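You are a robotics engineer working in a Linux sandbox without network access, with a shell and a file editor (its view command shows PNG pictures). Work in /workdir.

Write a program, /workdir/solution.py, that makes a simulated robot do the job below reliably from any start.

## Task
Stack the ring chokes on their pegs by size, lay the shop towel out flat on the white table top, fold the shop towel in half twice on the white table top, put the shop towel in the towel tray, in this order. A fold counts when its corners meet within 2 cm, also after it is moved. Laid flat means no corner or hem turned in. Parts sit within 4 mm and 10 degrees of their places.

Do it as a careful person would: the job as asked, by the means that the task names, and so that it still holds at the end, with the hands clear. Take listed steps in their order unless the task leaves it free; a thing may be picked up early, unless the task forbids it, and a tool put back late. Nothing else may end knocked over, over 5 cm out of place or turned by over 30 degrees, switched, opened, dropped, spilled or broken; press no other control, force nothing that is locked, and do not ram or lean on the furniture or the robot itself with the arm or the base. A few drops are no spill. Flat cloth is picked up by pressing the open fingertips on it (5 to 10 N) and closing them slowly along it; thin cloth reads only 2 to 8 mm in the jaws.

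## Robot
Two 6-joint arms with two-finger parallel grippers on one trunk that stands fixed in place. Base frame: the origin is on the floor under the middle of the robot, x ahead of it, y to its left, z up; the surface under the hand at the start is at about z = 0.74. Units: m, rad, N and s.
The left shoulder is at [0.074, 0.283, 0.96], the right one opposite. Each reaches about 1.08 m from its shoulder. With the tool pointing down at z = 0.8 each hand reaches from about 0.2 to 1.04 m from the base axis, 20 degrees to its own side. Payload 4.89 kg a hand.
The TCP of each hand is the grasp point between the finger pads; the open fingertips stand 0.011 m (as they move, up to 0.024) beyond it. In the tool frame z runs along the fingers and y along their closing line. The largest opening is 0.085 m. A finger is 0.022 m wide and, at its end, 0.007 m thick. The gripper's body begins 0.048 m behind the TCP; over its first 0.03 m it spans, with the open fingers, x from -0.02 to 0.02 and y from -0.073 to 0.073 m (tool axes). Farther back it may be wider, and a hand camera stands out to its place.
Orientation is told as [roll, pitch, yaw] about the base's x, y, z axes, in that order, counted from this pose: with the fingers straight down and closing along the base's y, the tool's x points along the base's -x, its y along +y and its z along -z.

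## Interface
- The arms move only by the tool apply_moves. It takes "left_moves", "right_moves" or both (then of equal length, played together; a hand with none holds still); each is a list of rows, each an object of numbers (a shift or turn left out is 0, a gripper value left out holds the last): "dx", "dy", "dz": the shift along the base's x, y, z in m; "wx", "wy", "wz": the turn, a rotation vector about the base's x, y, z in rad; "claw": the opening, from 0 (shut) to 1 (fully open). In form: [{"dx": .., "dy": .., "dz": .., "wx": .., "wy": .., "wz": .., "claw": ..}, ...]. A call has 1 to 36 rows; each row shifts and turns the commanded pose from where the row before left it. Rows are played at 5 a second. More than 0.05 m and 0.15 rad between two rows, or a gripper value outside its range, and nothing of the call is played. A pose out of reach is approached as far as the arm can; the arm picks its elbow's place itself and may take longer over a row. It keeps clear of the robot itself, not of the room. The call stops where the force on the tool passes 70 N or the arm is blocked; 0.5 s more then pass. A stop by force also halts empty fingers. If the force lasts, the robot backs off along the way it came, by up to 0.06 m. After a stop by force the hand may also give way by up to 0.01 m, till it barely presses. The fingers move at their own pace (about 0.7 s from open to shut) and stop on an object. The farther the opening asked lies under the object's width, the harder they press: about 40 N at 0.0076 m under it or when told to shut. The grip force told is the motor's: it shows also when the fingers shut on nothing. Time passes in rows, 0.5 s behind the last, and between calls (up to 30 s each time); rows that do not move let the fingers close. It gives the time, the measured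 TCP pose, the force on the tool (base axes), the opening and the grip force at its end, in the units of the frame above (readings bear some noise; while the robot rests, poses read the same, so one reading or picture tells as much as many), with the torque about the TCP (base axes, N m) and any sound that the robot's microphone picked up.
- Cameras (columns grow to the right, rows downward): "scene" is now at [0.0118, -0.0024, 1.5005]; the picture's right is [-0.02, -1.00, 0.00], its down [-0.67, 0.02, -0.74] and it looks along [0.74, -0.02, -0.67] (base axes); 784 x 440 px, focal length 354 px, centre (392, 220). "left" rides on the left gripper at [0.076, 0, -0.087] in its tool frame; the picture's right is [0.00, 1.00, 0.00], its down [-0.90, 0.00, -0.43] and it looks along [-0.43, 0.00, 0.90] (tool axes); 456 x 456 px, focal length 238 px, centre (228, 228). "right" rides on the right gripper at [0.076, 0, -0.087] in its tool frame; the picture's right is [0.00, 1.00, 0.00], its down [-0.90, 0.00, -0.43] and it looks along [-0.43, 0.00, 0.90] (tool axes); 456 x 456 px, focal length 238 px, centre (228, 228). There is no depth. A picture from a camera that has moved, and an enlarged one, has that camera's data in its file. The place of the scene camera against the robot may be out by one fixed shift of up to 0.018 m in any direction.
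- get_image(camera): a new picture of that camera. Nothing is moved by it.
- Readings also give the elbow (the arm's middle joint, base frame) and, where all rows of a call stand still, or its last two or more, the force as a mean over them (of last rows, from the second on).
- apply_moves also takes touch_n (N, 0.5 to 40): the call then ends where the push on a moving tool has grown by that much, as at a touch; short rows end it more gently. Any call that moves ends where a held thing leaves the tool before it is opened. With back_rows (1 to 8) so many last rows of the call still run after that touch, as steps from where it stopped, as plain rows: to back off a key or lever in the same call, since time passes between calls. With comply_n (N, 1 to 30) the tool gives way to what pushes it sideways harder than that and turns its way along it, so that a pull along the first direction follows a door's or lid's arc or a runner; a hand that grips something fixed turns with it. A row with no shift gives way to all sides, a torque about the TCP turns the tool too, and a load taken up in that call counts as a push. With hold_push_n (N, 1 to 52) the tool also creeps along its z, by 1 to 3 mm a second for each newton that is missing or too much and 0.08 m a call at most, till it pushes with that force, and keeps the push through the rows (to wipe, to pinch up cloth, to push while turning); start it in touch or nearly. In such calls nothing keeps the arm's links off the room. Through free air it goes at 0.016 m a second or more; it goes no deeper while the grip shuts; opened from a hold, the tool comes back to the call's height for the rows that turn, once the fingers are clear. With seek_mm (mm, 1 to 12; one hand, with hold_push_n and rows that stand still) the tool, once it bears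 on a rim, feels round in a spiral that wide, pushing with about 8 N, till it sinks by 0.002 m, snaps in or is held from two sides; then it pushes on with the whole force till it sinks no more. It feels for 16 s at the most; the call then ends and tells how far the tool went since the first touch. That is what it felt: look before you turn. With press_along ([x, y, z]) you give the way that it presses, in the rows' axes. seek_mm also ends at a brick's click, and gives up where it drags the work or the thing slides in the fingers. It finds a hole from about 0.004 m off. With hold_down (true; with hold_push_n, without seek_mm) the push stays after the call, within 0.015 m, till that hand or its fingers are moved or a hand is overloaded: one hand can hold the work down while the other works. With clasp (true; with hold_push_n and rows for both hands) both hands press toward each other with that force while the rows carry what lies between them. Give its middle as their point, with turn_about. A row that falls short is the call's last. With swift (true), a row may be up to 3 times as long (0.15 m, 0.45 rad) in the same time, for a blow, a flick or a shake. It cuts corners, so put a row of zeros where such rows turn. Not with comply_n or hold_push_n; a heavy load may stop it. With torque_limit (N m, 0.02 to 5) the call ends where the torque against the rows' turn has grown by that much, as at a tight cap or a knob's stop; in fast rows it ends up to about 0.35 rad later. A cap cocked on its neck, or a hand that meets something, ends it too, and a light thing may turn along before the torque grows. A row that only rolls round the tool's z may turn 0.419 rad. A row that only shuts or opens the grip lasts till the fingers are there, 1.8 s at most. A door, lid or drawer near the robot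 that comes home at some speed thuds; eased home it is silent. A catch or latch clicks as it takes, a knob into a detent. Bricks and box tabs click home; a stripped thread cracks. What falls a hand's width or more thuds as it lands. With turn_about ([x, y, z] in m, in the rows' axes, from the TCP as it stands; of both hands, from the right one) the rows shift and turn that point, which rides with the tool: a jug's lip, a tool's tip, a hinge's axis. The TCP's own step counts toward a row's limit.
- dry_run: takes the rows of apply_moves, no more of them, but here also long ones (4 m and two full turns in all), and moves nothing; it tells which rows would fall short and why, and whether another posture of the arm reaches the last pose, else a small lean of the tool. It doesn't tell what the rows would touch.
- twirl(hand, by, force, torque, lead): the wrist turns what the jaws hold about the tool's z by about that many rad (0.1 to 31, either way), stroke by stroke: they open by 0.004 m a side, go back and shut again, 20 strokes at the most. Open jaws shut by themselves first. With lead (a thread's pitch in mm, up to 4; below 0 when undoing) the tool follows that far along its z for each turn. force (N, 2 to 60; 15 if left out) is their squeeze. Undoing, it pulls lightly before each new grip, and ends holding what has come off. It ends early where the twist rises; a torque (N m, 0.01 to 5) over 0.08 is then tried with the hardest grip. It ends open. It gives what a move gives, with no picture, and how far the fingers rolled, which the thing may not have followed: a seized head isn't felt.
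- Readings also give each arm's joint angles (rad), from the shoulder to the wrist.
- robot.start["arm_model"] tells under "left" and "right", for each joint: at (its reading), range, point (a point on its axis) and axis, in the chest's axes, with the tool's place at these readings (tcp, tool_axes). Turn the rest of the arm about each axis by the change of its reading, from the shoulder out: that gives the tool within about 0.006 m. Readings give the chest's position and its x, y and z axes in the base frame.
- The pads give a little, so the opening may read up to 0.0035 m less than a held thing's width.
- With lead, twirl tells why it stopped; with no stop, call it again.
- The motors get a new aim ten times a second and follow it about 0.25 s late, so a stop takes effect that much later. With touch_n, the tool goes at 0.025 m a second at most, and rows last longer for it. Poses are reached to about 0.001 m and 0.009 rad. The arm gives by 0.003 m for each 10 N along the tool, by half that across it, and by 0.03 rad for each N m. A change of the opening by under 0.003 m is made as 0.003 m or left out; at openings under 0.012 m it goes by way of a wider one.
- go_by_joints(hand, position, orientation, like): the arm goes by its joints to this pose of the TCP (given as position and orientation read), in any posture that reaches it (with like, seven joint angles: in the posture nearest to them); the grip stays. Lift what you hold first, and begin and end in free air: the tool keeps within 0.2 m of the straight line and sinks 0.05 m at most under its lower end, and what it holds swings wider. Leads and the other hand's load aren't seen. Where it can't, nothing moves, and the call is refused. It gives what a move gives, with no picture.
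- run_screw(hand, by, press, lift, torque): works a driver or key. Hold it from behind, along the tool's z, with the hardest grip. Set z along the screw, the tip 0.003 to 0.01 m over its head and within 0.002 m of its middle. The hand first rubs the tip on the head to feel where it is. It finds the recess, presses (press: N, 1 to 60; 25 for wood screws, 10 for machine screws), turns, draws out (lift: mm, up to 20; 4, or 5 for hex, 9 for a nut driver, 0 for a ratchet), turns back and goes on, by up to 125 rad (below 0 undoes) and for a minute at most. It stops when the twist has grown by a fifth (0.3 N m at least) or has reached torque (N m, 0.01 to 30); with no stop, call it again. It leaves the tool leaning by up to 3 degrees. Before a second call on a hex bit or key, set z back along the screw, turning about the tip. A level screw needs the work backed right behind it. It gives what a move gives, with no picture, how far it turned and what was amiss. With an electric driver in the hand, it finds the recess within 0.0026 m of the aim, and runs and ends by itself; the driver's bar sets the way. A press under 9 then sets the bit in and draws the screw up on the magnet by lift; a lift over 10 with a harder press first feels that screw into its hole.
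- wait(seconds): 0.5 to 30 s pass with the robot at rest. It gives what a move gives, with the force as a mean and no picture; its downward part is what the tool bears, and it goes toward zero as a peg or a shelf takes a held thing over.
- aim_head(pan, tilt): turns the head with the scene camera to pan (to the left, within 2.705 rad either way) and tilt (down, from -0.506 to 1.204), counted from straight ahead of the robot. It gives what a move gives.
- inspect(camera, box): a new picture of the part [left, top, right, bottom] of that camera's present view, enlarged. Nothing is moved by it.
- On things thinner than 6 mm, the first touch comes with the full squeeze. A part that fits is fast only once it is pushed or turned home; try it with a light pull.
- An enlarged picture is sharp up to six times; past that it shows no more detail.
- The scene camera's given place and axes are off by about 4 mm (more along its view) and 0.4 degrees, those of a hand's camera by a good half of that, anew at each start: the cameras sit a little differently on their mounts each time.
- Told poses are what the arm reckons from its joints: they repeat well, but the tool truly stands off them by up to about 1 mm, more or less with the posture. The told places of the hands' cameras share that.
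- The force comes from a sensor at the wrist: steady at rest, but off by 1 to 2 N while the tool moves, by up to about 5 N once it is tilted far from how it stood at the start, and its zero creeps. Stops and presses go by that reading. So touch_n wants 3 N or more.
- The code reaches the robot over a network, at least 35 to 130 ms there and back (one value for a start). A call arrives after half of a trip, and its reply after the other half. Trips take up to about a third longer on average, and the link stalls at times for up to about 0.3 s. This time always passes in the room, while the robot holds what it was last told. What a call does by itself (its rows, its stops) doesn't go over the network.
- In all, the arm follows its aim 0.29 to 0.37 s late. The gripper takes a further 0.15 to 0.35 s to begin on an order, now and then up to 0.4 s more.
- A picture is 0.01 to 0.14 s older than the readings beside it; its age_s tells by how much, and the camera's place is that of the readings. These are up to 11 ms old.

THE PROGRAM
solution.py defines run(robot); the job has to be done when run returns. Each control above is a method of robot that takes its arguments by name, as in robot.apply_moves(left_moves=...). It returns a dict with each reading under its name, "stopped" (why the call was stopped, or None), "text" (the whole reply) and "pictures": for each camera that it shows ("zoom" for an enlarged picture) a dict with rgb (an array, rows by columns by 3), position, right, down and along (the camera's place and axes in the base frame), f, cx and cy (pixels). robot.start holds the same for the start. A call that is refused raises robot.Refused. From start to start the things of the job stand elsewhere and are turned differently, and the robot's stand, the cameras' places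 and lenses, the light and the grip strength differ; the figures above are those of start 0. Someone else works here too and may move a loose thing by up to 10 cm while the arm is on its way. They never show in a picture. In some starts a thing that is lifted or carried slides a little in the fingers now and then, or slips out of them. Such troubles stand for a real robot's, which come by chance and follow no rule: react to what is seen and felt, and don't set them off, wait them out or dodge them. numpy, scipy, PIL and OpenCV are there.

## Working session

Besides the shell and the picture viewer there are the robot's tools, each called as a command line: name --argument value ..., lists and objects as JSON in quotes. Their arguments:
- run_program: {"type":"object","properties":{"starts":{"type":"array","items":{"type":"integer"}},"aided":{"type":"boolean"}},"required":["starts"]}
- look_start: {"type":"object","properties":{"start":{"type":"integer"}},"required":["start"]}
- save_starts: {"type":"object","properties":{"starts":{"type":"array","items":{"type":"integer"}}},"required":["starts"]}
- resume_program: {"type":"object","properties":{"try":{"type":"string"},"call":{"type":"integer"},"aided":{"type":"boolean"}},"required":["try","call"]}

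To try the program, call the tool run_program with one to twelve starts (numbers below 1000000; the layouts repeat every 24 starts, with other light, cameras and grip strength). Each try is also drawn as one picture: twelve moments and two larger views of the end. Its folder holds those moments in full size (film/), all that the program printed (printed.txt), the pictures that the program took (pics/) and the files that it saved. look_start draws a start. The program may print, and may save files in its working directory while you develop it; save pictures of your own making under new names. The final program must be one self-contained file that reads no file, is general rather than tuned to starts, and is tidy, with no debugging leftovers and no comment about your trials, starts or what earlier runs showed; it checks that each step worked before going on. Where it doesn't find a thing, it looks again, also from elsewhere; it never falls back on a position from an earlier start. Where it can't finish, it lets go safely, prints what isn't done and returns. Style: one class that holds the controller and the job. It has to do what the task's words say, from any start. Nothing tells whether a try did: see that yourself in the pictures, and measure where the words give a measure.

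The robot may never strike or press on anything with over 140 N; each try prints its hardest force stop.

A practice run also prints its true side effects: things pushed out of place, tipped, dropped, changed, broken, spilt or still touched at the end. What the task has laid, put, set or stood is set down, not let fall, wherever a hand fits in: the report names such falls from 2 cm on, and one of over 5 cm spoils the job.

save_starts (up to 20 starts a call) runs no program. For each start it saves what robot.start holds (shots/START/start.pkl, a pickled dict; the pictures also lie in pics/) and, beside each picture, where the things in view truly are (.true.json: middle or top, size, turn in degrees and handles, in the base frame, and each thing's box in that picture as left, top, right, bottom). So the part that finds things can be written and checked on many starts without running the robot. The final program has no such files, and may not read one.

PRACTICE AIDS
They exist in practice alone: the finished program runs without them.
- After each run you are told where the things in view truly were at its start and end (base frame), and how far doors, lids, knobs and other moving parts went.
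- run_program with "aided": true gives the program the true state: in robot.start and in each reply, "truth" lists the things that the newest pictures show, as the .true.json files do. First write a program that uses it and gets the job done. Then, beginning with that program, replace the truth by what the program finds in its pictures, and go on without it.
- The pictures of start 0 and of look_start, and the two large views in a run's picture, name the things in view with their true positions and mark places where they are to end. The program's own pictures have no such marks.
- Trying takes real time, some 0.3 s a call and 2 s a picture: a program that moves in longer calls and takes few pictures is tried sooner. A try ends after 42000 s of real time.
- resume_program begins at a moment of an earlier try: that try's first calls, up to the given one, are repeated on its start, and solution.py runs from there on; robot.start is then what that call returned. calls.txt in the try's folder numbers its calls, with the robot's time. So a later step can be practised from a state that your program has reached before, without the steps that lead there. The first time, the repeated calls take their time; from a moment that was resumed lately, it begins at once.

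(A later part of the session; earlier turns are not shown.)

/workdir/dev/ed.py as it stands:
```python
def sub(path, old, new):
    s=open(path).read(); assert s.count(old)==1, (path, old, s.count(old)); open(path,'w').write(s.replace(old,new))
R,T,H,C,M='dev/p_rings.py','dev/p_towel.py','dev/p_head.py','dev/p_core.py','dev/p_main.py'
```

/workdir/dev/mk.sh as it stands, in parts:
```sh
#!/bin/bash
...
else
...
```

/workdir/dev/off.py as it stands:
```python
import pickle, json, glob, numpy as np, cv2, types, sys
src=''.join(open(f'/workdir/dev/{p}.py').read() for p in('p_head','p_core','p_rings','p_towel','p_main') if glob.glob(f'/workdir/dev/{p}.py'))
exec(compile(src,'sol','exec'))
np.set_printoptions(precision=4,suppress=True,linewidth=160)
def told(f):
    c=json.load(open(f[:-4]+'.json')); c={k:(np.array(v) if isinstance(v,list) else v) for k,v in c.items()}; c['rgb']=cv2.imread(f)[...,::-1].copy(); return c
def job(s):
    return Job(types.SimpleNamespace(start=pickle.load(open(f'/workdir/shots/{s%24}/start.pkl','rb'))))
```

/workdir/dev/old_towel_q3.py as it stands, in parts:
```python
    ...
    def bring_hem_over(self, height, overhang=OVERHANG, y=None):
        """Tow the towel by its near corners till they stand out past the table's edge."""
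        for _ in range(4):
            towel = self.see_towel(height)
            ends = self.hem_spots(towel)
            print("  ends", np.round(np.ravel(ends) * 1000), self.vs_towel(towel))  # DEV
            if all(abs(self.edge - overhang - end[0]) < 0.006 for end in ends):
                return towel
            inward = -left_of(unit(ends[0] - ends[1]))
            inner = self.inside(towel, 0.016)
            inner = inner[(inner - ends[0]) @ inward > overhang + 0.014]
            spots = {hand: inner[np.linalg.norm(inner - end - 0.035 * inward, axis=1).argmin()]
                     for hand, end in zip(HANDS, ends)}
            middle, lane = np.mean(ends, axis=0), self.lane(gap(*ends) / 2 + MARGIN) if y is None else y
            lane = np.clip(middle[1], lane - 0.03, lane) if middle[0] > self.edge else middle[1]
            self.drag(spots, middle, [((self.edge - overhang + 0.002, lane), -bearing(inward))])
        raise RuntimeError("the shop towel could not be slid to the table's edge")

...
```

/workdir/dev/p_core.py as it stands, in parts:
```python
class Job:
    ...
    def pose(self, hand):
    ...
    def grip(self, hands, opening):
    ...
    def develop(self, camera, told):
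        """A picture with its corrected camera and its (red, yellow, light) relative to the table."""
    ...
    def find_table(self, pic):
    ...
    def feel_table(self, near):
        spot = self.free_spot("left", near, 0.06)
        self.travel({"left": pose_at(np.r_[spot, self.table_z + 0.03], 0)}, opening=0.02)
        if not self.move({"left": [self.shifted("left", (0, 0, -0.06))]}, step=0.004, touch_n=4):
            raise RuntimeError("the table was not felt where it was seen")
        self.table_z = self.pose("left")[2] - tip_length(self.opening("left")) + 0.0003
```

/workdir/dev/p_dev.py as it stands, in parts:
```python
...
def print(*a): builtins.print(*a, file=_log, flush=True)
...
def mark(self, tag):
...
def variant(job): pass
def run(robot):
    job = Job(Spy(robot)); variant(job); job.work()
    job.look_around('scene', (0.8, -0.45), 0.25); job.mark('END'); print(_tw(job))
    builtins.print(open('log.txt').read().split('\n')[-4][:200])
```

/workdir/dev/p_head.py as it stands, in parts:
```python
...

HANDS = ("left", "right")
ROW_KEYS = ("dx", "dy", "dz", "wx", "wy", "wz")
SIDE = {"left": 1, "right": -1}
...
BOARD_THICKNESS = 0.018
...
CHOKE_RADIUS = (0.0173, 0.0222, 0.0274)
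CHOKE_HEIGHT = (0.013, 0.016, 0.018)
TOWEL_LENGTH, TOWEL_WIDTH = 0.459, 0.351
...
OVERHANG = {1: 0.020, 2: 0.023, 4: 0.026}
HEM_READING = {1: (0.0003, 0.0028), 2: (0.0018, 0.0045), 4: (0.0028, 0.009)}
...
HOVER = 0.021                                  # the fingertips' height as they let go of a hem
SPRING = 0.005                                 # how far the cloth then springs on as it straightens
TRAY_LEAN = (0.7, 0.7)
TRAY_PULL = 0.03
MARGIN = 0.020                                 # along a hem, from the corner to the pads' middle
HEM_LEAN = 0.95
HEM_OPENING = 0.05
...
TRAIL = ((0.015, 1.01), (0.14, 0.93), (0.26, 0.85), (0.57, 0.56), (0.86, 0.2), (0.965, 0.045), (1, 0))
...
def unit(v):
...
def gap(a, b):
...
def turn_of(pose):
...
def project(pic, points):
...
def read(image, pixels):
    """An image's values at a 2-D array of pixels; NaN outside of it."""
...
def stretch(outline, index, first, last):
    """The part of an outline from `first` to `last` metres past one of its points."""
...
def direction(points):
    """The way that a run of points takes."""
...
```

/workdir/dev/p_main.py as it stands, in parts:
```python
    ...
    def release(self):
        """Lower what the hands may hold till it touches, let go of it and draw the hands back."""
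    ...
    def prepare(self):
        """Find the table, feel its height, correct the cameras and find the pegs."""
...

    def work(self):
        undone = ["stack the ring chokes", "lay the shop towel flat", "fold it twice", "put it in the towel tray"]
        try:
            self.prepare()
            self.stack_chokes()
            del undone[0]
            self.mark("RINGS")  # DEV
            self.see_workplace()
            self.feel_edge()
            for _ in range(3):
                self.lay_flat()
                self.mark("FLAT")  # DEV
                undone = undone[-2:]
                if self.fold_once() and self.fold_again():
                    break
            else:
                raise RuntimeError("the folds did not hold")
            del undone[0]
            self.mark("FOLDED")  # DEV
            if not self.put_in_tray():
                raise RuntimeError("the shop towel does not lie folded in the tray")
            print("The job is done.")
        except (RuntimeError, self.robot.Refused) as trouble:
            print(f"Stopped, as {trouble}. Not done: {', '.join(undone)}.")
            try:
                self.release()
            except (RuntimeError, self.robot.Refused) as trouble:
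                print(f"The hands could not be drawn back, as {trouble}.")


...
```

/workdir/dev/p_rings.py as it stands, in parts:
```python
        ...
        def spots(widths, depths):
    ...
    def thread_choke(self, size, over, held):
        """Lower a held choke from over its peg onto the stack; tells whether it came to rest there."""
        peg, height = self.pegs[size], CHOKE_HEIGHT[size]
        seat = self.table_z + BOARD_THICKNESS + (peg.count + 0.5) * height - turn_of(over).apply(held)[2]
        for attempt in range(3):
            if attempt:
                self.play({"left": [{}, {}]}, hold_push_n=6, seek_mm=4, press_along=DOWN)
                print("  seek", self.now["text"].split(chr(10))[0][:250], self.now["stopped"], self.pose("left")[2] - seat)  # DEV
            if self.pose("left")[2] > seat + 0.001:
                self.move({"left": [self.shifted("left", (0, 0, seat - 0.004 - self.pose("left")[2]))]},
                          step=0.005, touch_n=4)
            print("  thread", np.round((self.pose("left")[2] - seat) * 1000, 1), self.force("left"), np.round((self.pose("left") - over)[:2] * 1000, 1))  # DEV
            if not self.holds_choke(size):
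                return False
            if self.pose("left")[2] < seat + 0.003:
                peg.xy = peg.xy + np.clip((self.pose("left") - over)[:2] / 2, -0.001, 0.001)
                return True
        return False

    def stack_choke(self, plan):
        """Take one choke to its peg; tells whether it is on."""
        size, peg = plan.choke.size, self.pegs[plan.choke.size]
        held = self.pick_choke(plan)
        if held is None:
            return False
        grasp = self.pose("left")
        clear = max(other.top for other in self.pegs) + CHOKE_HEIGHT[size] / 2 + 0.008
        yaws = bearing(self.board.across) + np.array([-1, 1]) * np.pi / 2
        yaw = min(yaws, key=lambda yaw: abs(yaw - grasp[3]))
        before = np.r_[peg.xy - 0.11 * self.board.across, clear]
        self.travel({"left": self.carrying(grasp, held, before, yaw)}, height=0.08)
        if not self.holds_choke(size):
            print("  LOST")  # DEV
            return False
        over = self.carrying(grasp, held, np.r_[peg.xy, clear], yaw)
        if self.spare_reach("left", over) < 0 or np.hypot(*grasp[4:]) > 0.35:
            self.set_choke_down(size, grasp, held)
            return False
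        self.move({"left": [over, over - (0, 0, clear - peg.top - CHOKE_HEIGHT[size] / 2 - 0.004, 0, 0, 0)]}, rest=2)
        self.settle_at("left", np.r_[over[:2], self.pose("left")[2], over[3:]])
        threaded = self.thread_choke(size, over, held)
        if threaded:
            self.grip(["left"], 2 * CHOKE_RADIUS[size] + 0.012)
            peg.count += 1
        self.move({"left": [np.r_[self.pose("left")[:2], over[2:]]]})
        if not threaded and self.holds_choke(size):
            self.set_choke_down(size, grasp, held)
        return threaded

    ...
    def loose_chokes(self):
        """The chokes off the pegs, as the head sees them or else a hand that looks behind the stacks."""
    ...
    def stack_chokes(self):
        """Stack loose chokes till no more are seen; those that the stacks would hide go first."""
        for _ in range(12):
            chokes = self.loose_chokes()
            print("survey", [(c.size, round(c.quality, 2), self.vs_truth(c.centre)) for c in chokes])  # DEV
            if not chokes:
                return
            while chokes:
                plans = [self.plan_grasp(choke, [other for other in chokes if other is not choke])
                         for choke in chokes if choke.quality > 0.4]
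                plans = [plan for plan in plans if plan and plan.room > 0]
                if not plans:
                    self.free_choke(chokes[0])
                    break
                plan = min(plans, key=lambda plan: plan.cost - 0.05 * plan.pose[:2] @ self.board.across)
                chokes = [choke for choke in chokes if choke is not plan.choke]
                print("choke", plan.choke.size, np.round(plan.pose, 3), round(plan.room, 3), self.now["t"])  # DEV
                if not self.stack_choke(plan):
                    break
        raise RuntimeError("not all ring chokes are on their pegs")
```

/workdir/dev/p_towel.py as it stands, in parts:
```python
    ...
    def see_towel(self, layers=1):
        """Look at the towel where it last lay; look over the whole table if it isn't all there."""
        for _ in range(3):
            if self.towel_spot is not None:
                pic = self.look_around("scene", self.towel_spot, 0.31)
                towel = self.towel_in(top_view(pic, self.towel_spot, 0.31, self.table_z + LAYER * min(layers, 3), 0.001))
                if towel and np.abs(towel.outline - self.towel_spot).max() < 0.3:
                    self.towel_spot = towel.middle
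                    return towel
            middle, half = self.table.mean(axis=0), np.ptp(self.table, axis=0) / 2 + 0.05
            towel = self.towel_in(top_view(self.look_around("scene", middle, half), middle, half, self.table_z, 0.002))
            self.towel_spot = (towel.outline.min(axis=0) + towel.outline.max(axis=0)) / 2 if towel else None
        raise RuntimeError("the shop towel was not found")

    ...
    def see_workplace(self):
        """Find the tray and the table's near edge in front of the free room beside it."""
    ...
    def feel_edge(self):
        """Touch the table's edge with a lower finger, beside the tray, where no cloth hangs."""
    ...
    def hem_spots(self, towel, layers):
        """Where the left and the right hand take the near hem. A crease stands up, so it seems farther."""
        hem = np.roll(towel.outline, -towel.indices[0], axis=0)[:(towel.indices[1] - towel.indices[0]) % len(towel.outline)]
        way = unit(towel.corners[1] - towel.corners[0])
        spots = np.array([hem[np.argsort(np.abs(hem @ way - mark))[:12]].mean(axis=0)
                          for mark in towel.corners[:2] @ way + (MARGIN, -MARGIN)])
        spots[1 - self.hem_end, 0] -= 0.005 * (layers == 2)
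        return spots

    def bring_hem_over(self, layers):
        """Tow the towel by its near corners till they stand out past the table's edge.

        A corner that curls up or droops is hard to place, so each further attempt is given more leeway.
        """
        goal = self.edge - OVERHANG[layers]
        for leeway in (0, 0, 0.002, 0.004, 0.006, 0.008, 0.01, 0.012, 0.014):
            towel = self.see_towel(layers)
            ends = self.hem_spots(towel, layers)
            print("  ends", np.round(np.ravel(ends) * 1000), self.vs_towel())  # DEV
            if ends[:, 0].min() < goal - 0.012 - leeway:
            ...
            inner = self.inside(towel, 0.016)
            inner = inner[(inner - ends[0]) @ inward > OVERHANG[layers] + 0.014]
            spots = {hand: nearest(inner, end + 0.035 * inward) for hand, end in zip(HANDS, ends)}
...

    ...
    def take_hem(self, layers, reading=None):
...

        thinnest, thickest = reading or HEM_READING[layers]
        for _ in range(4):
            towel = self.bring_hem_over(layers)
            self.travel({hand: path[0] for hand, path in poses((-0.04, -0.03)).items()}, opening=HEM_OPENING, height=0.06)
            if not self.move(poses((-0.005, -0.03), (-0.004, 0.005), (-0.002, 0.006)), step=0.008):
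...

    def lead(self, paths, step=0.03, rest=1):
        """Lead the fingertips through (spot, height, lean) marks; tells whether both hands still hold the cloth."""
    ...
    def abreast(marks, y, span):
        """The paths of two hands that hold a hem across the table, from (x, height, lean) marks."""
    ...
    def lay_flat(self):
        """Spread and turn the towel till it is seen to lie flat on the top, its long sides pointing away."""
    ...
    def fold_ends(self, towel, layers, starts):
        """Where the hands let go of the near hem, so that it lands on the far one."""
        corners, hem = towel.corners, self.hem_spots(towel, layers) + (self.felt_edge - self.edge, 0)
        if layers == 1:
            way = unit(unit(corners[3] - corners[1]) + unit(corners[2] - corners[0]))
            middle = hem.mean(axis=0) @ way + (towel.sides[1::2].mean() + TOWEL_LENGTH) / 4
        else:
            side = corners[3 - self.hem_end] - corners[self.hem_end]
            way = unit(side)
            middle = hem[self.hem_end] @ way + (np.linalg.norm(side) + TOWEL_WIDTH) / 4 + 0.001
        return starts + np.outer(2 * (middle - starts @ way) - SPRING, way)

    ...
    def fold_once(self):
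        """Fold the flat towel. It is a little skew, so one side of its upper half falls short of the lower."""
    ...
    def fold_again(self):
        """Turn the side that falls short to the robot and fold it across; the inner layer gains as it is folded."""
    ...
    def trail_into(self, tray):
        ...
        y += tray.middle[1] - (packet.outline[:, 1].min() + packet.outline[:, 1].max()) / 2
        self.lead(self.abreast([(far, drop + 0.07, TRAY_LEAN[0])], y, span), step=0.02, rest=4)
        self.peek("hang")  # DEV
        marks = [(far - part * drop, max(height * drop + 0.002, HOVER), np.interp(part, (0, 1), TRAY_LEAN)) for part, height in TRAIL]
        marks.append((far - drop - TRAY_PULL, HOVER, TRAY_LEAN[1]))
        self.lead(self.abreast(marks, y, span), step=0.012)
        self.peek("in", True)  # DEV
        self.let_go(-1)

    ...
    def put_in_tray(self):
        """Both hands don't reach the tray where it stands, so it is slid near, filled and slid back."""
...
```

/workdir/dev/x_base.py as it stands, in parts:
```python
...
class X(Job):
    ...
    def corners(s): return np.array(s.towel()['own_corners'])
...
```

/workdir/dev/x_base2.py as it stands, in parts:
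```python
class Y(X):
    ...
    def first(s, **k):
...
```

```bash
cd /workdir && PYTHONPATH=dev python3 - <<'EOF'
from ed import *
# --- head
sub(H,"TRAY_LEAN = (0.7, 0.7)\nTRAY_PULL = 0.03\n","")
# --- towel
sub(T,'''        """Where the hands let go of the near hem, so that it lands on the far one."""''',
'''        """Where the hands let go of the near hem, so that it lands on the far one.

        The second fold is led along the first crease, which runs truer than the stacked hems.
        """''')
sub(T,'''            side = corners[3 - self.hem_end] - corners[self.hem_end]
            way = unit(side)
            middle = hem[self.hem_end] @ way + (np.linalg.norm(side) + TOWEL_WIDTH) / 4 + 0.001
''','''            onward = 1 - 2 * self.hem_end
            way = direction(stretch(towel.outline, towel.indices[1 - self.hem_end], 0.04 * onward, 0.31 * onward))
            middle = hem[self.hem_end] @ way + (gap(corners[3 - self.hem_end], corners[self.hem_end]) + TOWEL_WIDTH) / 4
''')
sub(T,'''        """Where the left and the right hand take the near hem. A crease stands up, so it seems farther."""''',
'''        """Where the left and the right hand take the near hem.

        One crease stands up, so that its end seems farther; of two, the lower one ends short of the upper.
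        """''')
sub(T,'''        spots[1 - self.hem_end, 0] -= 0.005 * (layers == 2)
''','''        spots[1 - self.hem_end, 0] -= 0.005 * (layers == 2)
        spots[self.hem_end, 0] += 0.004 * (layers == 4)
''')
sub(T,"    def bring_hem_over(self, layers):","    def bring_hem_over(self, layers, overhang):")
sub(T,"        goal = self.edge - OVERHANG[layers]\n","        goal = self.edge - overhang\n")
sub(T,"@ inward > OVERHANG[layers] + 0.014]","@ inward > overhang + 0.014]")
sub(T,'''        thinnest, thickest = reading or HEM_READING[layers]
        for _ in range(4):
            towel = self.bring_hem_over(layers)
''','''        (thinnest, thickest), overhang = reading or HEM_READING[layers], OVERHANG[layers]
        for _ in range(4):
            towel = self.bring_hem_over(layers, overhang)
''')
sub(T,'''                    return towel
            self.grip(HANDS, HEM_OPENING / 2)
''','''                    return towel
            overhang += 0.003 if min(map(self.opening, HANDS)) <= thinnest else -0.002
            self.grip(HANDS, HEM_OPENING / 2)
''')
sub(T,"[(far, drop + 0.07, TRAY_LEAN[0])]","[(far, drop + 0.07, 0.3)]")
sub(T,'''max(height * drop + 0.002, HOVER), np.interp(part, (0, 1), TRAY_LEAN)) for part, height in TRAIL]
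        marks.append((far - drop - TRAY_PULL, HOVER, TRAY_LEAN[1]))
        self.lead(self.abreast(marks, y, span), step=0.012)
''','''max(height * drop + 0.002, HOVER), 0.3 + 0.45 * part) for part, height in TRAIL]
        self.lead(self.abreast(marks + [(far - drop - 0.02, HOVER, 0.75)], y, span), step=0.012)
''')
# --- rings
sub(R,'''        peg, height = self.pegs[size], CHOKE_HEIGHT[size]
        seat = self.table_z + BOARD_THICKNESS + (peg.count + 0.5) * height - turn_of(over).apply(held)[2]
''','''        peg, height, off_hand = self.pegs[size], CHOKE_HEIGHT[size], turn_of(over).apply(held)[2]
        seat = self.table_z + BOARD_THICKNESS + (peg.count + 0.5) * height - off_hand
''')
sub(R,'''            if self.pose("left")[2] < seat + 0.003:
                peg.xy = peg.xy + np.clip((self.pose("left") - over)[:2] / 2, -0.001, 0.001)
                return True
''','''            z = self.pose("left")[2]
            if z < seat + 0.003 or attempt and z + off_hand < peg.top - 0.003:
                peg.xy = peg.xy + np.clip((self.pose("left") - over)[:2] / 2, -0.001, 0.001)
                peg.count += 1 + max(0, round((z - seat) / height))
                return True
''')
sub(R,'''            self.grip(["left"], 2 * CHOKE_RADIUS[size] + 0.012)
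            peg.count += 1
''','''            self.grip(["left"], 2 * CHOKE_RADIUS[size] + 0.012)
''')
sub(R,'''        """Stack loose chokes till no more are seen; those that the stacks would hide go first."""
        for _ in range(12):
            chokes = self.loose_chokes()
''','''        """Stack loose chokes till no more are seen; tells whether none went missing on the way.

        Those that the stacks would hide go first.
        """
        known = 0
        for _ in range(16):
            chokes, stacked = self.loose_chokes(), sum(peg.count for peg in self.pegs)
            known = max(known, stacked + sum(choke.quality > 0.4 for choke in chokes))
''')
sub(R,'''            if not chokes:
                return
            while chokes:''','''            if not chokes:
                return 0 < known == stacked
            while chokes:''')
s=open(M).read()
a=s.index("    def work(self):"); b=s.index("def run(robot):")
s=s[:a]+'''    def work(self):
        done = dict.fromkeys(STEPS, False)
        stacked, flat, folded, in_tray = STEPS
        try:
            self.prepare()
            done[stacked] = self.stack_chokes()
            self.mark("RINGS")  # DEV
            self.see_workplace()
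            self.feel_edge()
            for _ in range(3):
                self.lay_flat()
                done[flat] = True
                self.mark("FLAT")  # DEV
                done[folded] = self.fold_once() and self.fold_again()
                if done[folded]:
                    self.mark("FOLDED")  # DEV
                    done[in_tray] = self.put_in_tray()
                    break
        except (RuntimeError, self.robot.Refused) as trouble:
            print(f"Stopped, as {trouble}.")
            try:
                self.release()
            except (RuntimeError, self.robot.Refused) as trouble:
                print(f"The hands could not be drawn back, as {trouble}.")
        undone = [step for step in STEPS if not done[step]]
        print(f"Not done: {'; '.join(undone)}." if undone else "The job is done.")


'''+s[b:]
open(M,'w').write(s)
sub(H,'HANDS = ("left", "right")\n','STEPS = ("stack the ring chokes", "lay the shop towel flat", "fold it twice", "put it in the towel tray")\nHANDS = ("left", "right")\n')
EOF
bash dev/mk.sh && cd dev && cat t10.py && timeout 500 python3 t10.py | tail -30
```

```text
built 1448 lines; all 96 called methods exist
from mock import *
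j=mkjob(); j.robot.verbose=len(sys.argv)>1; j.park(); j.tray=TRAY; j.edge=j.felt_edge=.59; j.robot.n=0; j.vs_tray=lambda:''
j.peek=lambda tag,*a:print('  ',tag,j.state(HANDS))
for h in HANDS: j.robot.st[h+'_grasp_force']=0
def seq(*T):
    T=list(T); j.see_towel=lambda *a:fake(T.pop(0))
def sh(x0,x1,y0,y1): return [(x0,y1),(x0,y0),(x1,y0+.016),(x1,y1+.016)]
seq(rect(.64,.96,-.25,0),rect(.64,.96,-.25,0),rect(.55,.89,-.25,0),rect(.6,.92,-.25,0),rect(.57,.89,-.25,0),rect(.64,.99,-.33,.1),rect(.61,1.03,-.25,.1),rect(.61,1.03,-.25,.1),rect(.57,1.0,-.25,.1),rect(.588,1.047,-.27,.08),rect(.6,1.058,-.25,.1)); print('F'); t=j.lay_flat()
seq(sh(.6,1.058,-.27,.08),sh(.6,1.058,-.27,.08),sh(.57,1.028,-.27,.08),rect(.80,1.031,-.25,.1)); print('fold1'); print(j.fold_once(), j.hem_end)
HEM_READING[2]=HEM_READING[4]=(0,1)
P=rect(.74,.92,-.14,.09)
seq(rect(.80,1.031,-.25,.1),rect(.61,.96,-.14,.09),rect(.61,.96,-.14,.09),rect(.568,.926,-.14,.09),P,P); print('fold2'); print(j.fold_again())
def tray(y): return SimpleNamespace(middle=np.array([.795,y]),along=np.array([1.,0]),half=np.array([.151,.13]))
TT=[tray(-.535),tray(-.535),tray(-.215),tray(-.215),tray(-.215),tray(-.535)]; j.see_tray=lambda:TT.pop(0)
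I=rect(.7,.88,-.33,-.1)
seq(P,rect(.61,.79,-.045,.185),rect(.565,.74,-.045,.185),I,I); print('tray'); print(j.put_in_tray())
print(j.now['t'])
  folded [-0. -3. -1. -3.] 1.006 [1. 1. 1. 1.] 0  
  ends [ 610.   69.  605. -120.] 
  press l:[647, 68, 745] yaw-1.58 lean[-0.  0.] r:[642, -121, 745] yaw1.56 lean[-0. -0.] [np.float64(0.0), np.float64(0.0)]
  slid l:[604, 69, 745] yaw-1.56 lean[-0.  0.] r:[604, -120, 745] yaw1.58 lean[-0. -0.] None
  ends [ 568.   69.  563. -120.] 
   take l:[588, 69, 746] yaw-1.57 lean[0.95 0.  ] r:[588, -120, 746] yaw1.57 lean[ 0.95 -0.  ]
  plan [ 896.   71.  896. -122.  569.   90.  569. -140.  925. -139.  925.   89.    0.]
   over l:[896, 71, 765] yaw-1.57 lean[-0. -0.] r:[896, -122, 765] yaw1.57 lean[ 0. -0.]
  folded [  -0. -173.   -1. -173.] 0.519 [1. 1. 1. 1.] 0  
  folded [-0.  2. -1.  2.] 1.038 [1. 1. 1. 1.] 0  
True
tray
  folded [-0.  2. -1.  2.] 1.038 [1. 1. 1. 1.] 0  
  press r:[830, -25, 732] yaw1.57 lean[-0. -0.] [np.float64(0.0)]
  slid r:[700, 70, 732] yaw-1.57 lean[0. 0.] None
  tray [ 795. -535.  151.  130.    0.] 
  tray [ 795. -215.  151.  130.    0.] 
  ends [614. 164. 610. -25.] 
  press l:[654, 163, 745] yaw-1.58 lean[-0.  0.] r:[650, -26, 745] yaw1.56 lean[-0. -0.] [np.float64(0.0), np.float64(0.0)]
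  slid l:[604, 164, 745] yaw-1.56 lean[-0. -0.] r:[604, -25, 745] yaw1.58 lean[-0. -0.] None
  ends [568. 164. 564. -25.] 
   take l:[588, 164, 746] yaw-1.57 lean[0.95 0.  ] r:[588, -25, 746] yaw1.57 lean[ 0.95 -0.  ]
   hang l:[911, -119, 966] yaw-1.57 lean[0.57 0.  ] r:[911, -311, 965] yaw1.57 lean[ 0.3 -0. ]
   in l:[738, -119, 766] yaw-1.57 lean[0.75 0.  ] r:[738, -311, 766] yaw1.57 lean[ 0.75 -0.  ]
  within [-56. -15.]
  folded [-0.  2. -1.  2.] 1.038 [1. 1. 1. 1.] 0  
  tray [ 795. -215.  151.  130.    0.] 
  tray [ 795. -535.  151.  130.    0.] 
True
366.80000000000007
```

save_starts --starts '[100,101,102,103,104,105,106,107,108,109,110,111,112,113,114,115,116,117,118,119]'

```text
shots/100: start.pkl, pics/000_scene.true.json, pics/000_right.true.json, pics/000_left.true.json
shots/101: start.pkl, pics/000_scene.true.json, pics/000_right.true.json, pics/000_left.true.json
shots/102: start.pkl, pics/000_scene.true.json, pics/000_right.true.json, pics/000_left.true.json
shots/103: start.pkl, pics/000_scene.true.json, pics/000_right.true.json, pics/000_left.true.json
shots/104: start.pkl, pics/000_scene.true.json, pics/000_right.true.json, pics/000_left.true.json
shots/105: start.pkl, pics/000_scene.true.json, pics/000_right.true.json, pics/000_left.true.json
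shots/106: start.pkl, pics/000_scene.true.json, pics/000_right.true.json, pics/000_left.true.json
shots/107: start.pkl, pics/000_scene.true.json, pics/000_right.true.json, pics/000_left.true.json
shots/108: start.pkl, pics/000_scene.true.json, pics/000_right.true.json, pics/000_left.true.json
shots/109: start.pkl, pics/000_scene.true.json, pics/000_right.true.json, pics/000_left.true.json
shots/110: start.pkl, pics/000_scene.true.json, pics/000_right.true.json, pics/000_left.true.json
shots/111: start.pkl, pics/000_scene.true.json, pics/000_right.true.json, pics/000_left.true.json
shots/112: start.pkl, pics/000_scene.true.json, pics/000_right.true.json, pics/000_left.true.json
shots/113: start.pkl, pics/000_scene.true.json, pics/000_right.true.json, pics/000_left.true.json
shots/114: start.pkl, pics/000_scene.true.json, pics/000_right.true.json, pics/000_left.true.json
shots/115: start.pkl, pics/000_scene.true.json, pics/000_right.true.json, pics/000_left.true.json
shots/116: start.pkl, pics/000_scene.true.json, pics/000_right.true.json, pics/000_left.true.json
shots/117: start.pkl, pics/000_scene.true.json, pics/000_right.true.json, pics/000_left.true.json
shots/118: start.pkl, pics/000_scene.true.json, pics/000_right.true.json, pics/000_left.true.json
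shots/119: start.pkl, pics/000_scene.true.json, pics/000_right.true.json, pics/000_left.true.json
```

save_starts --starts '[120,121,122,123,124,125,126,127,128,129,130,131,132,133,134,135,136,137,138,139]'

```text
shots/120: start.pkl, pics/000_scene.true.json, pics/000_right.true.json, pics/000_left.true.json
shots/121: start.pkl, pics/000_scene.true.json, pics/000_right.true.json, pics/000_left.true.json
shots/122: start.pkl, pics/000_scene.true.json, pics/000_right.true.json, pics/000_left.true.json
shots/123: start.pkl, pics/000_scene.true.json, pics/000_right.true.json, pics/000_left.true.json
shots/124: start.pkl, pics/000_scene.true.json, pics/000_right.true.json, pics/000_left.true.json
shots/125: start.pkl, pics/000_scene.true.json, pics/000_right.true.json, pics/000_left.true.json
shots/126: start.pkl, pics/000_scene.true.json, pics/000_right.true.json, pics/000_left.true.json
shots/127: start.pkl, pics/000_scene.true.json, pics/000_right.true.json, pics/000_left.true.json
shots/128: start.pkl, pics/000_scene.true.json, pics/000_right.true.json, pics/000_left.true.json
shots/129: start.pkl, pics/000_scene.true.json, pics/000_right.true.json, pics/000_left.true.json
shots/130: start.pkl, pics/000_scene.true.json, pics/000_right.true.json, pics/000_left.true.json
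shots/131: start.pkl, pics/000_scene.true.json, pics/000_right.true.json, pics/000_left.true.json
shots/132: start.pkl, pics/000_scene.true.json, pics/000_right.true.json, pics/000_left.true.json
shots/133: start.pkl, pics/000_scene.true.json, pics/000_right.true.json, pics/000_left.true.json
shots/134: start.pkl, pics/000_scene.true.json, pics/000_right.true.json, pics/000_left.true.json
shots/135: start.pkl, pics/000_scene.true.json, pics/000_right.true.json, pics/000_left.true.json
shots/136: start.pkl, pics/000_scene.true.json, pics/000_right.true.json, pics/000_left.true.json
shots/137: start.pkl, pics/000_scene.true.json, pics/000_right.true.json, pics/000_left.true.json
shots/138: start.pkl, pics/000_scene.true.json, pics/000_right.true.json, pics/000_left.true.json
shots/139: start.pkl, pics/000_scene.true.json, pics/000_right.true.json, pics/000_left.true.json
```

```bash
cd /workdir; ls shots | tr '\n' ' '; ls shots/100 shots/100/pics; cat shots/100/pics/*scene.true.json | head -c 900; cat dev/col.py | head -30
```

```text
0 1 10 100 101 102 103 104 105 106 107 108 109 11 110 111 112 113 114 115 116 117 118 119 12 120 121 122 123 124 125 126 127 128 129 13 130 131 132 133 134 135 136 137 138 139 14 15 16 17 18 19 2 20 21 22 23 3 4 5 6 7 8 9 shots/100:
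pics
start.pkl

shots/100/pics:
000_left.json
000_left.png
000_left.true.json
000_right.json
000_right.png
000_right.true.json
000_scene.json
000_scene.png
000_scene.true.json
{"time_s": 0.0, "things": [{"name": "large ring choke", "centre": [0.645, 0.464, 0.749], "size": [0.056, 0.053, 0.018], "yaw": -91.0, "tilt": 0, "foot_top_z": [0.74, 0.758], "box": [209, 267, 229, 282]}, {"name": "large ring choke", "centre": [0.804, 0.404, 0.749], "size": [0.056, 0.053, 0.018], "yaw": 80.0, "tilt": 0, "foot_top_z": [0.74, 0.758], "box": [244, 230, 261, 242]}, {"name": "large ring choke", "centre": [0.718, 0.059, 0.749], "size": [0.056, 0.053, 0.018], "yaw": -81.0, "tilt": 0, "foot_top_z": [0.74, 0.758], "box": [345, 241, 361, 255]}, {"name": "medium ring choke", "centre": [0.73, 0.287, 0.748], "size": [0.045, 0.042, 0.016], "yaw": -63.0, "tilt": 0, "foot_top_z": [0.74, 0.756], "box": [276, 245, 290, 256]}, {"name": "medium ring choke", "centre": [0.845, 0.065, 0.748], "size": [0.045, 0.042, 0.016], "yaw": -87.0, "tilt": 0, "foot_top_z": [0.74, 0.756], "box": [345, 218, import pickle, numpy as np, json, cv2
def proj(c,P):
    d=np.asarray(P)-c['position']; z=d@c['along']
    return np.stack([c['cx']+c['f']*(d@c['right'])/z,c['cy']+c['f']*(d@c['down'])/z],-1)
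def samp(c,P,im):
    uv=np.round(proj(c,P)-.5).astype(int); h,w=im.shape[:2]
    ok=(uv[:,0]>0)&(uv[:,0]<w)&(uv[:,1]>0)&(uv[:,1]<(h if w>500 else 260))
    return im[uv[ok,1],uv[ok,0]]
rng=np.random.default_rng(0)
def box(c,s): return np.array(c)+rng.uniform(-1,1,(400,3))*s
out={}
for s in range(24):
    d=pickle.load(open(f'shots/{s}/start.pkl','rb')); T=json.load(open(f'shots/{s}/pics/000_scene.true.json'))['things']
    dy=[t for t in T if 'table' in t['name']][0]['top'][1]+.13
    for cn,c in d['pictures'].items():
        im=cv2.GaussianBlur(c['rgb'].astype(np.float32),(0,0),.8)
        tb=np.median(samp(c,box([.85,-.13+dy,.74],[.24,.6,0]),im),0)
        L=np.log((im+4)/(tb+4)); F=np.dstack([L[...,0]-L[...,1],L[...,1]-L[...,2],L.max(2)])
        tw=[t for t in T if 'towel'==t['name'][-5:]][0]['centre']
        an=rng.uniform(0,7,200); rg=np.vstack([np.array(t['centre'])+np.c_[np.cos(an),np.sin(an),0*an]*t['size'][0]*.35 for t in T if 'large' in t['name']])
        for k,P in dict(towel=box(tw,[.08,.05,0]),ring=rg,wood=box([.92,.235+dy,.758],[.025,.08,0]),tray=box([.795,-.535+dy,.744],[.1,.1,0]),floor=box([.9,0,0],[.1,.3,0]),table=box([.85,-.13+dy,.74],[.24,.6,0])).items():
            v=samp(c,P,F)
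            if len(v)>150: out.setdefault((k,cn=='scene'),[]).append(np.median(v,0))
        out.setdefault(('tb',cn=='scene'),[]).append(np.r_[np.log(tb[0]/tb[1]),np.log(tb[1]/tb[2]),tb[1]/100])
np.set_printoptions(precision=2,suppress=True)
for k in sorted(out): v=np.array(out[k]); print(k,len(v),np.percentile(v,8,0),np.median(v,0),np.percentile(v,92,0))
# feature pictures
rows=[]
for f in ['runs/007_start18/pics/005_zoom.png','runs/007_start23/pics/005_zoom.png']:
    im=cv2.GaussianBlur(cv2.imread(f)[...,::-1].astype(np.float32),(0,0),1); tb=np.median(im.reshape(-1,3),0)
```

```bash
cd /workdir/dev && cat > t18.py <<'EOF'
# colour margins and perception on start pictures
from off import *
np.set_printoptions(precision=2,suppress=True,linewidth=220)
rng=np.random.default_rng(0)
def box(c,s): return np.array(c)+rng.uniform(-1,1,(400,3))*s
for s in list(range(24))+list(range(100,140)):
    j=Job(types.SimpleNamespace(start=pickle.load(open(f'/workdir/shots/{s}/start.pkl','rb'))))
    T=json.load(open(f'/workdir/shots/{s}/pics/000_scene.true.json'))['things']; dy=[t for t in T if 'table' in t['name']][0]['top'][1]+.13
    pic=j.develop('scene',j.scene); j.table=j.find_table(pic); pic=j.develop('scene',j.scene)
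    tw=[t for t in T if t['name']=='shop towel'][0]['centre']
    def med(P): return np.nanmedian(read(pic.colours,project(pic,P)[None])[0],0)
    an=rng.uniform(0,7,200); rg=np.vstack([np.array(t['centre'])+np.c_[np.cos(an),np.sin(an),0*an]*t['size'][0]*.35 for t in T if 'large' in t['name']])
    W=[]
    for h in HANDS:
        j.develop(h,j.robot.start['pictures'][h]); W.append(j.white.get(h,np.full(3,np.nan)))
    tb=read(pic.colours,project(pic,box([.85,-.13+dy,.74],[.24,.6,0]))[None])[0]; ok=np.hypot(tb[:,0],tb[:,1])<.1
    print(s,'white',j.white.get('scene'),W[0],W[1],'tab',None if j.table is None else np.round((j.table-(0,dy)).ravel()*1000).astype(int),'towel',med(box(tw,[.08,.05,0]))[:2],'ring',med(rg)[:2],'wood',med(box([.92,.235+dy,.758],[.025,.08,0]))[:2],'tray',med(box([.795,-.535+dy,.744],[.1,.1,0]))[:2],'n%.3f'%np.percentile(np.hypot(tb[ok,0],tb[ok,1]),75))
EOF
python3 t18.py
```

```text
0 white [0.04 0.03 5.09] [0.12 0.05 5.05] [0.04 0.02 5.01] tab [ 600 -788 1192  508] towel [0.51 0.03] ring [0.38 0.37] wood [0.22 0.31] tray [-0.23 -0.26] n0.013
1 white [0.09 0.12 5.17] [0.09 0.13 5.07] [0.09 0.12 5.11] tab [ 600 -768 1180  500] towel [0.53 0.03] ring [0.42 0.44] wood [0.22 0.32] tray [-0.23 -0.26] n0.011
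2 white [0.07 0.08 4.91] [0.08 0.08 4.83] [0.07 0.09 4.88] tab [ 596 -784 1192  512] towel [0.47 0.01] ring [0.34 0.3 ] wood [0.21 0.28] tray [-0.22 -0.26] n0.020
3 white [0.05 0.09 5.01] [0.06 0.11 5.11] [0.15 0.15 5.19] tab [ 584 -776 1152  488] towel [0.49 0.03] ring [0.12 0.12] wood [0.12 0.17] tray [-0.24 -0.27] n0.017
4 white [0.08 0.08 5.03] [0.26 0.19 5.27] [0.08 0.07 4.96] tab [ 580 -768 1156  500] towel [0.49 0.03] ring [0.17 0.12] wood [0.09 0.09] tray [-0.22 -0.26] n0.014
5 white [0.11 0.14 4.96] [0.1  0.14 4.96] [0.11 0.13 5.12] tab [ 588 -760 1168  520] towel [0.46 0.01] ring [0.29 0.25] wood [0.21 0.29] tray [-0.23 -0.27] n0.017
6 white [0.09 0.13 4.94] [0.1  0.14 5.05] [0.1  0.13 4.95] tab [ 596 -780 1180  504] towel [0.49 0.01] ring [0.39 0.41] wood [0.2  0.26] tray [-0.23 -0.26] n0.020
7 white [0.1  0.15 4.98] [0.08 0.13 4.99] [0.06 0.14 5.02] tab [ 588  -90 1172  500] towel [0.52 0.02] ring [0.27 0.21] wood [0.21 0.29] tray [-0.23 -0.26] n0.022
8 white [0.08 0.12 4.86] [0.05 0.11 4.81] [0.09 0.13 4.97] tab [ 592 -776 1176  504] towel [0.48 0.01] ring [0.32 0.26] wood [0.22 0.3 ] tray [-0.23 -0.27] n0.015
9 white [0.09 0.11 5.01] [0.04 0.09 4.95] [0.09 0.11 5.02] tab [ 580 -776 1160  500] towel [0.47 0.  ] ring [0.13 0.11] wood [0.21 0.28] tray [-0.22 -0.26] n0.015
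10 white [0.09 0.11 5.03] [0.1  0.13 5.07] [0.13 0.12 5.02] tab [ 588 -772 1176  508] towel [0.5  0.02] ring [0.29 0.21] wood [0.22 0.31] tray [-0.23 -0.26] n0.009
11 white [0.04 0.06 4.86] [0.1  0.08 4.79] [0.08 0.08 4.79] tab [ 588 -772 1176  512] towel [0.48 0.02] ring [0.41 0.43] wood [0.22 0.3 ] tray [-0.23 -0.27] n0.013
12 white [0.11 0.14 5.13] [0.1  0.14 4.91] [0.09 0.09 5.  ] tab [ 592 -784 1184  504] towel [0.49 0.02] ring [0.34 0.32] wood [0.22 0.31] tray [-0.22 -0.26] n0.013
13 white [0.11 0.1  4.89] [0.09 0.09 4.95] [0.12 0.11 5.04] tab [ 592 -776 1180  508] towel [0.51 0.02] ring [0.44 0.44] wood [0.22 0.31] tray [-0.23 -0.26] n0.013
14 white [0.07 0.12 4.97] [0.08 0.13 5.03] [0.08 0.13 4.97] tab [ 592 -780 1176  504] towel [0.42 0.02] ring [0.26 0.21] wood [0.21 0.3 ] tray [-0.22 -0.26] n0.010
15 white [0.08 0.11 5.13] [0.08 0.13 5.04] [0.12 0.13 5.1 ] tab [ 600 -762 1192  526] towel [0.51 0.03] ring [0.27 0.23] wood [0.22 0.31] tray [-0.23 -0.26] n0.010
16 white [0.09 0.08 4.87] [0.07 0.07 4.86] [0.04 0.06 4.9 ] tab [ 596 -392 1184  516] towel [0.47 0.03] ring [0.34 0.29] wood [0.22 0.3 ] tray [-0.23 -0.27] n0.022
17 white [0.12 0.13 5.07] [0.12 0.14 4.74] [0.15 0.14 4.85] tab [ 580 -758 1144  502] towel [0.47 0.02] ring [0.04 0.03] wood [0.17 0.23] tray [-0.22 -0.26] n0.012
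18 white [0.1  0.12 4.93] [0.12 0.14 4.97] [0.11 0.12 4.99] tab [ 604 -776 1188  504] towel [0.48 0.01] ring [0.42 0.41] wood [0.22 0.31] tray [-0.23 -0.26] n0.011
19 white [0.06 0.1  4.95] [0.05 0.1  4.86] [0.04 0.09 4.92] tab [ 588 -756 1168  520] towel [0.51 0.03] ring [0.31 0.3 ] wood [0.21 0.3 ] tray [-0.22 -0.26] n0.011
20 white [0.12 0.13 4.92] [0.07 0.1  4.86] [0.11 0.12 4.87] tab [ 576 -776 1156  504] towel [0.48 0.01] ring [0.08 0.11] wood [0.06 0.05] tray [-0.23 -0.27] n0.020
21 white [0.09 0.07 4.88] [0.12 0.13 4.96] [0.12 0.12 4.99] tab [ 580 -768 1156  508] towel [0.52 0.01] ring [0.12 0.08] wood [0.21 0.28] tray [-0.23 -0.27] n0.018
22 white [0.1  0.11 5.14] [0.09 0.08 4.95] [0.08 0.13 4.98] tab [ 588 -776 1172  504] towel [0.49 0.01] ring [0.24 0.19] wood [0.18 0.22] tray [-0.23 -0.26] n0.014
23 white [0.08 0.11 5.09] [0.09 0.11 5.06] [0.05 0.09 5.01] tab [ 580 -766 1160  510] towel [0.51 0.03] ring [0.26 0.09] wood [0.19 0.25] tray [-0.22 -0.26] n0.013
100 white [0.09 0.1  5.12] [0.07 0.09 5.04] [0.11 0.11 5.15] tab [ 588 -764 1160  488] towel [0.52 0.02] ring [0.32 0.31] wood [0.22 0.31] tray [-0.23 -0.27] n0.017
101 white [0.12 0.13 5.15] [0.1  0.12 5.08] [0.03 0.07 4.99] tab [ 604 -780 1188  504] towel [0.49 0.02] ring [0.45 0.48] wood [0.22 0.32] tray [-0.22 -0.26] n0.010
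102 white [-0.    0.03  4.91] [0.03 0.07 4.67] [0.03 0.11 5.02] tab [ 592 -760 1172  520] towel [0.49 0.01] ring [0.33 0.29] wood [0.22 0.3 ] tray [-0.23 -0.26] n0.010
103 white [0.07 0.1  4.77] [0.13 0.15 4.88] [0.11 0.13 4.82] tab [ 584 -764 1164  508] towel [0.5  0.01] ring [0.25 0.25] wood [0.21 0.3 ] tray [-0.23 -0.27] n0.011
104 white [0.1  0.12 5.15] [0.08 0.1  5.  ] [0.15 0.14 5.15] tab [ 592 -788 1184  504] towel [0.48 0.02] ring [0.35 0.29] wood [0.22 0.31] tray [-0.23 -0.26] n0.009
105 white [0.07 0.08 5.01] [0.07 0.08 5.09] [0.08 0.1  5.08] tab [ 584 -764 1164  512] towel [0.5  0.01] ring [0.28 0.24] wood [0.2  0.27] tray [-0.22 -0.26] n0.015
106 white [0.07 0.12 4.97] [0.08 0.14 4.83] [0.04 0.11 4.86] tab [ 588 -764 1164  508] towel [0.49 0.01] ring [0.18 0.14] wood [0.2  0.27] tray [-0.23 -0.26] n0.014
107 white [0.11 0.14 5.12] [0.05 0.13 5.11] [0.07 0.14 5.08] tab [ 596 -768 1172  496] towel [0.53 0.03] ring [0.35 0.38] wood [0.22 0.32] tray [-0.22 -0.26] n0.010
108 white [0.12 0.13 5.04] [0.1  0.12 5.26] [0.12 0.11 4.93] tab [ 592 -396 1168  508] towel [0.52 0.03] ring [0.4  0.49] wood [0.17 0.2 ] tray [-0.22 -0.26] n0.022
109 white [0.09 0.14 5.08] [0.09 0.12 5.08] [0.1  0.12 5.19] tab [ 604 -788 1204  512] towel [0.5  0.03] ring [0.3  0.26] wood [0.22 0.31] tray [-0.23 -0.26] n0.015
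110 white [0.05 0.1  4.94] [0.1  0.11 5.02] [0.07 0.08 5.12] tab [ 596 -776 1184  508] towel [0.51 0.02] ring [0.46 0.48] wood [0.22 0.32] tray [-0.23 -0.26] n0.011
111 white [0.08 0.13 4.92] [0.08 0.14 4.97] [0.1  0.13 5.01] tab [ 584 -774 1164  498] towel [0.46 0.01] ring [0.14 0.09] wood [0.21 0.29] tray [-0.23 -0.26] n0.015
112 white [0.08 0.12 4.97] [0.07 0.13 4.96] [0.08 0.12 4.92] tab [ 580 -768 1164  512] towel [0.46 0.01] ring [0.15 0.13] wood [0.21 0.28] tray [-0.22 -0.26] n0.021
113 white [0.08 0.12 4.85] [0.07 0.12 4.93] [0.1  0.11 4.81] tab [ 600 -778 1192  510] towel [0.47 0.02] ring [0.35 0.33] wood [0.21 0.29] tray [-0.23 -0.26] n0.013
114 white [0.08 0.06 5.01] [0.05 0.04 4.92] [0.08 0.04 5.06] tab [ 584 -772 1172  516] towel [0.49 0.02] ring [0.28 0.24] wood [0.21 0.29] tray [-0.23 -0.26] n0.013
115 white [0.1  0.11 4.99] [0.13 0.13 5.  ] [0.09 0.08 4.91] tab [ 592 -776 1176  508] towel [0.53 0.02] ring [0.44 0.45] wood [0.22 0.31] tray [-0.24 -0.27] n0.018
116 white [0.09 0.15 5.01] [0.08 0.12 5.01] [0.09 0.13 4.99] tab [ 584 -776 1164  504] towel [0.46 0.02] ring [0.15 0.12] wood [0.21 0.28] tray [-0.23 -0.26] n0.015
117 white [0.06 0.1  5.06] [0.08 0.11 5.09] [0.07 0.1  5.09] tab [ 588 -756 1168  516] towel [0.53 0.03] ring [0.21 0.15] wood [0.22 0.31] tray [-0.22 -0.26] n0.014
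118 white [0.06 0.13 5.19] [0.06 0.13 5.17] [0.05 0.11 5.18] tab [ 580 -764 1156  504] towel [0.5  0.04] ring [0.16 0.14] wood [0.2  0.27] tray [-0.23 -0.26] n0.017
119 white [0.12 0.13 4.84] [0.06 0.1  4.79] [0.09 0.11 4.89] tab [ 600 -782 1192  506] towel [0.49 0.02] ring [0.38 0.27] wood [0.22 0.31] tray [-0.22 -0.26] n0.010
120 white [0.09 0.15 5.08] [0.1  0.13 5.13] [0.1  0.13 5.1 ] tab [ 588 -764 1176  520] towel [0.51 0.03] ring [0.22 0.15] wood [0.21 0.3 ] tray [-0.23 -0.26] n0.012
121 white [0.08 0.12 4.9 ] [0.14 0.15 4.81] [0.08 0.11 4.94] tab [ 588 -768 1172  512] towel [0.49 0.01] ring [0.4  0.46] wood [0.21 0.28] tray [-0.23 -0.26] n0.021
122 white [0.07 0.13 4.95] [0.08 0.11 5.02] [0.05 0.1  4.89] tab [ 584  -42 1160  504] towel [0.5  0.02] ring [0.16 0.15] wood [0.21 0.3 ] tray [-0.22 -0.26] n0.015
123 white [0.08 0.09 5.04] [0.14 0.11 4.96] [0.1  0.11 5.16] tab [ 592 -748 1168  520] towel [0.46 0.02] ring [0.34 0.31] wood [0.22 0.3 ] tray [-0.23 -0.26] n0.013
124 white [0.09 0.11 4.8 ] [0.08 0.12 4.97] [0.08 0.11 4.99] tab [ 588 -760 1168  508] towel [0.51 0.02] ring [0.31 0.24] wood [0.21 0.31] tray [-0.23 -0.27] n0.014
125 white [0.1  0.12 5.11] [0.06 0.1  5.01] [0.09 0.12 5.09] tab [ 600 -768 1184  508] towel [0.49 0.02] ring [0.38 0.38] wood [0.21 0.3 ] tray [-0.22 -0.25] n0.011
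126 white [0.12 0.12 5.02] [0.11 0.12 4.9 ] [0.07 0.09 4.91] tab [ 588 -780 1168  496] towel [0.46 0.01] ring [0.15 0.08] wood [0.2  0.27] tray [-0.23 -0.26] n0.018
127 white [0.09 0.12 5.11] [0.11 0.12 5.01] [0.13 0.17 4.92] tab [ 600  -78 1184  512] towel [0.5  0.02] ring [0.36 0.33] wood [0.21 0.3 ] tray [-0.23 -0.26] n0.022
128 white [0.12 0.11 5.06] [0.08 0.09 5.08] [0.13 0.11 5.21] tab [ 588 -764 1172  504] towel [0.5  0.02] ring [0.31 0.31] wood [0.22 0.32] tray [-0.23 -0.26] n0.011
129 white [0.1  0.12 5.13] [0.1  0.13 5.06] [0.11 0.13 5.25] tab [ 592 -760 1164  504] towel [0.49 0.03] ring [0.19 0.16] wood [0.21 0.3 ] tray [-0.22 -0.26] n0.010
130 white [0.07 0.13 4.97] [0.1  0.14 5.02] [0.07 0.12 5.08] tab [ 588 -772 1168  504] towel [0.51 0.02] ring [0.33 0.28] wood [0.21 0.29] tray [-0.22 -0.26] n0.012
131 white [0.13 0.13 4.81] [0.17 0.16 4.85] [0.09 0.11 5.05] tab [ 588 -768 1168  508] towel [0.49 0.02] ring [0.36 0.42] wood [0.21 0.31] tray [-0.23 -0.27] n0.016
132 white [0.08 0.08 4.96] [0.06 0.06 4.96] [0.12 0.09 5.08] tab [ 596 -776 1176  500] towel [0.49 0.02] ring [0.31 0.27] wood [0.22 0.3 ] tray [-0.23 -0.26] n0.011
133 white [0.09 0.15 5.08] [0.07 0.11 5.06] [0.09 0.1  5.12] tab [ 588 -764 1164  512] towel [0.52 0.03] ring [0.25 0.21] wood [0.22 0.3 ] tray [-0.23 -0.26] n0.024
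134 white [0.1  0.09 5.08] [0.12 0.11 5.02] [0.11 0.11 4.95] tab [ 588 -784 1168  496] towel [0.5  0.02] ring [0.2  0.16] wood [0.22 0.31] tray [-0.22 -0.26] n0.012
135 white [0.08 0.13 4.85] [0.1  0.15 4.88] [0.06 0.14 4.9 ] tab [ 588 -398 1164  502] towel [0.49 0.02] ring [0.28 0.27] wood [0.22 0.3 ] tray [-0.23 -0.27] n0.024
136 white [0.14 0.17 5.22] [0.08 0.14 4.99] [0.08 0.13 5.03] tab [ 592 -780 1180  504] towel [0.49 0.02] ring [0.32 0.29] wood [0.22 0.31] tray [-0.22 -0.26] n0.010
137 white [0.07 0.1  5.03] [0.09 0.13 4.99] [0.13 0.12 5.17] tab [ 604 -782 1188  498] towel [0.49 0.03] ring [0.27 0.25] wood [0.22 0.32] tray [-0.22 -0.26] n0.014
138 white [0.12 0.16 4.91] [0.04 0.1  4.71] [0.07 0.13 4.92] tab [ 580 -768 1164  474] towel [0.48 0.01] ring [0.36 0.44] wood [0.16 0.21] tray [-0.22 -0.26] n0.018
139 white [0.09 0.11 4.99] [0.04 0.14 4.99] [0.06 0.1  5.17] tab [ 592 -768 1172  508] towel [0.52 0.03] ring [0.42 0.52] wood [0.22 0.31] tray [-0.23 -0.26] n0.013
```

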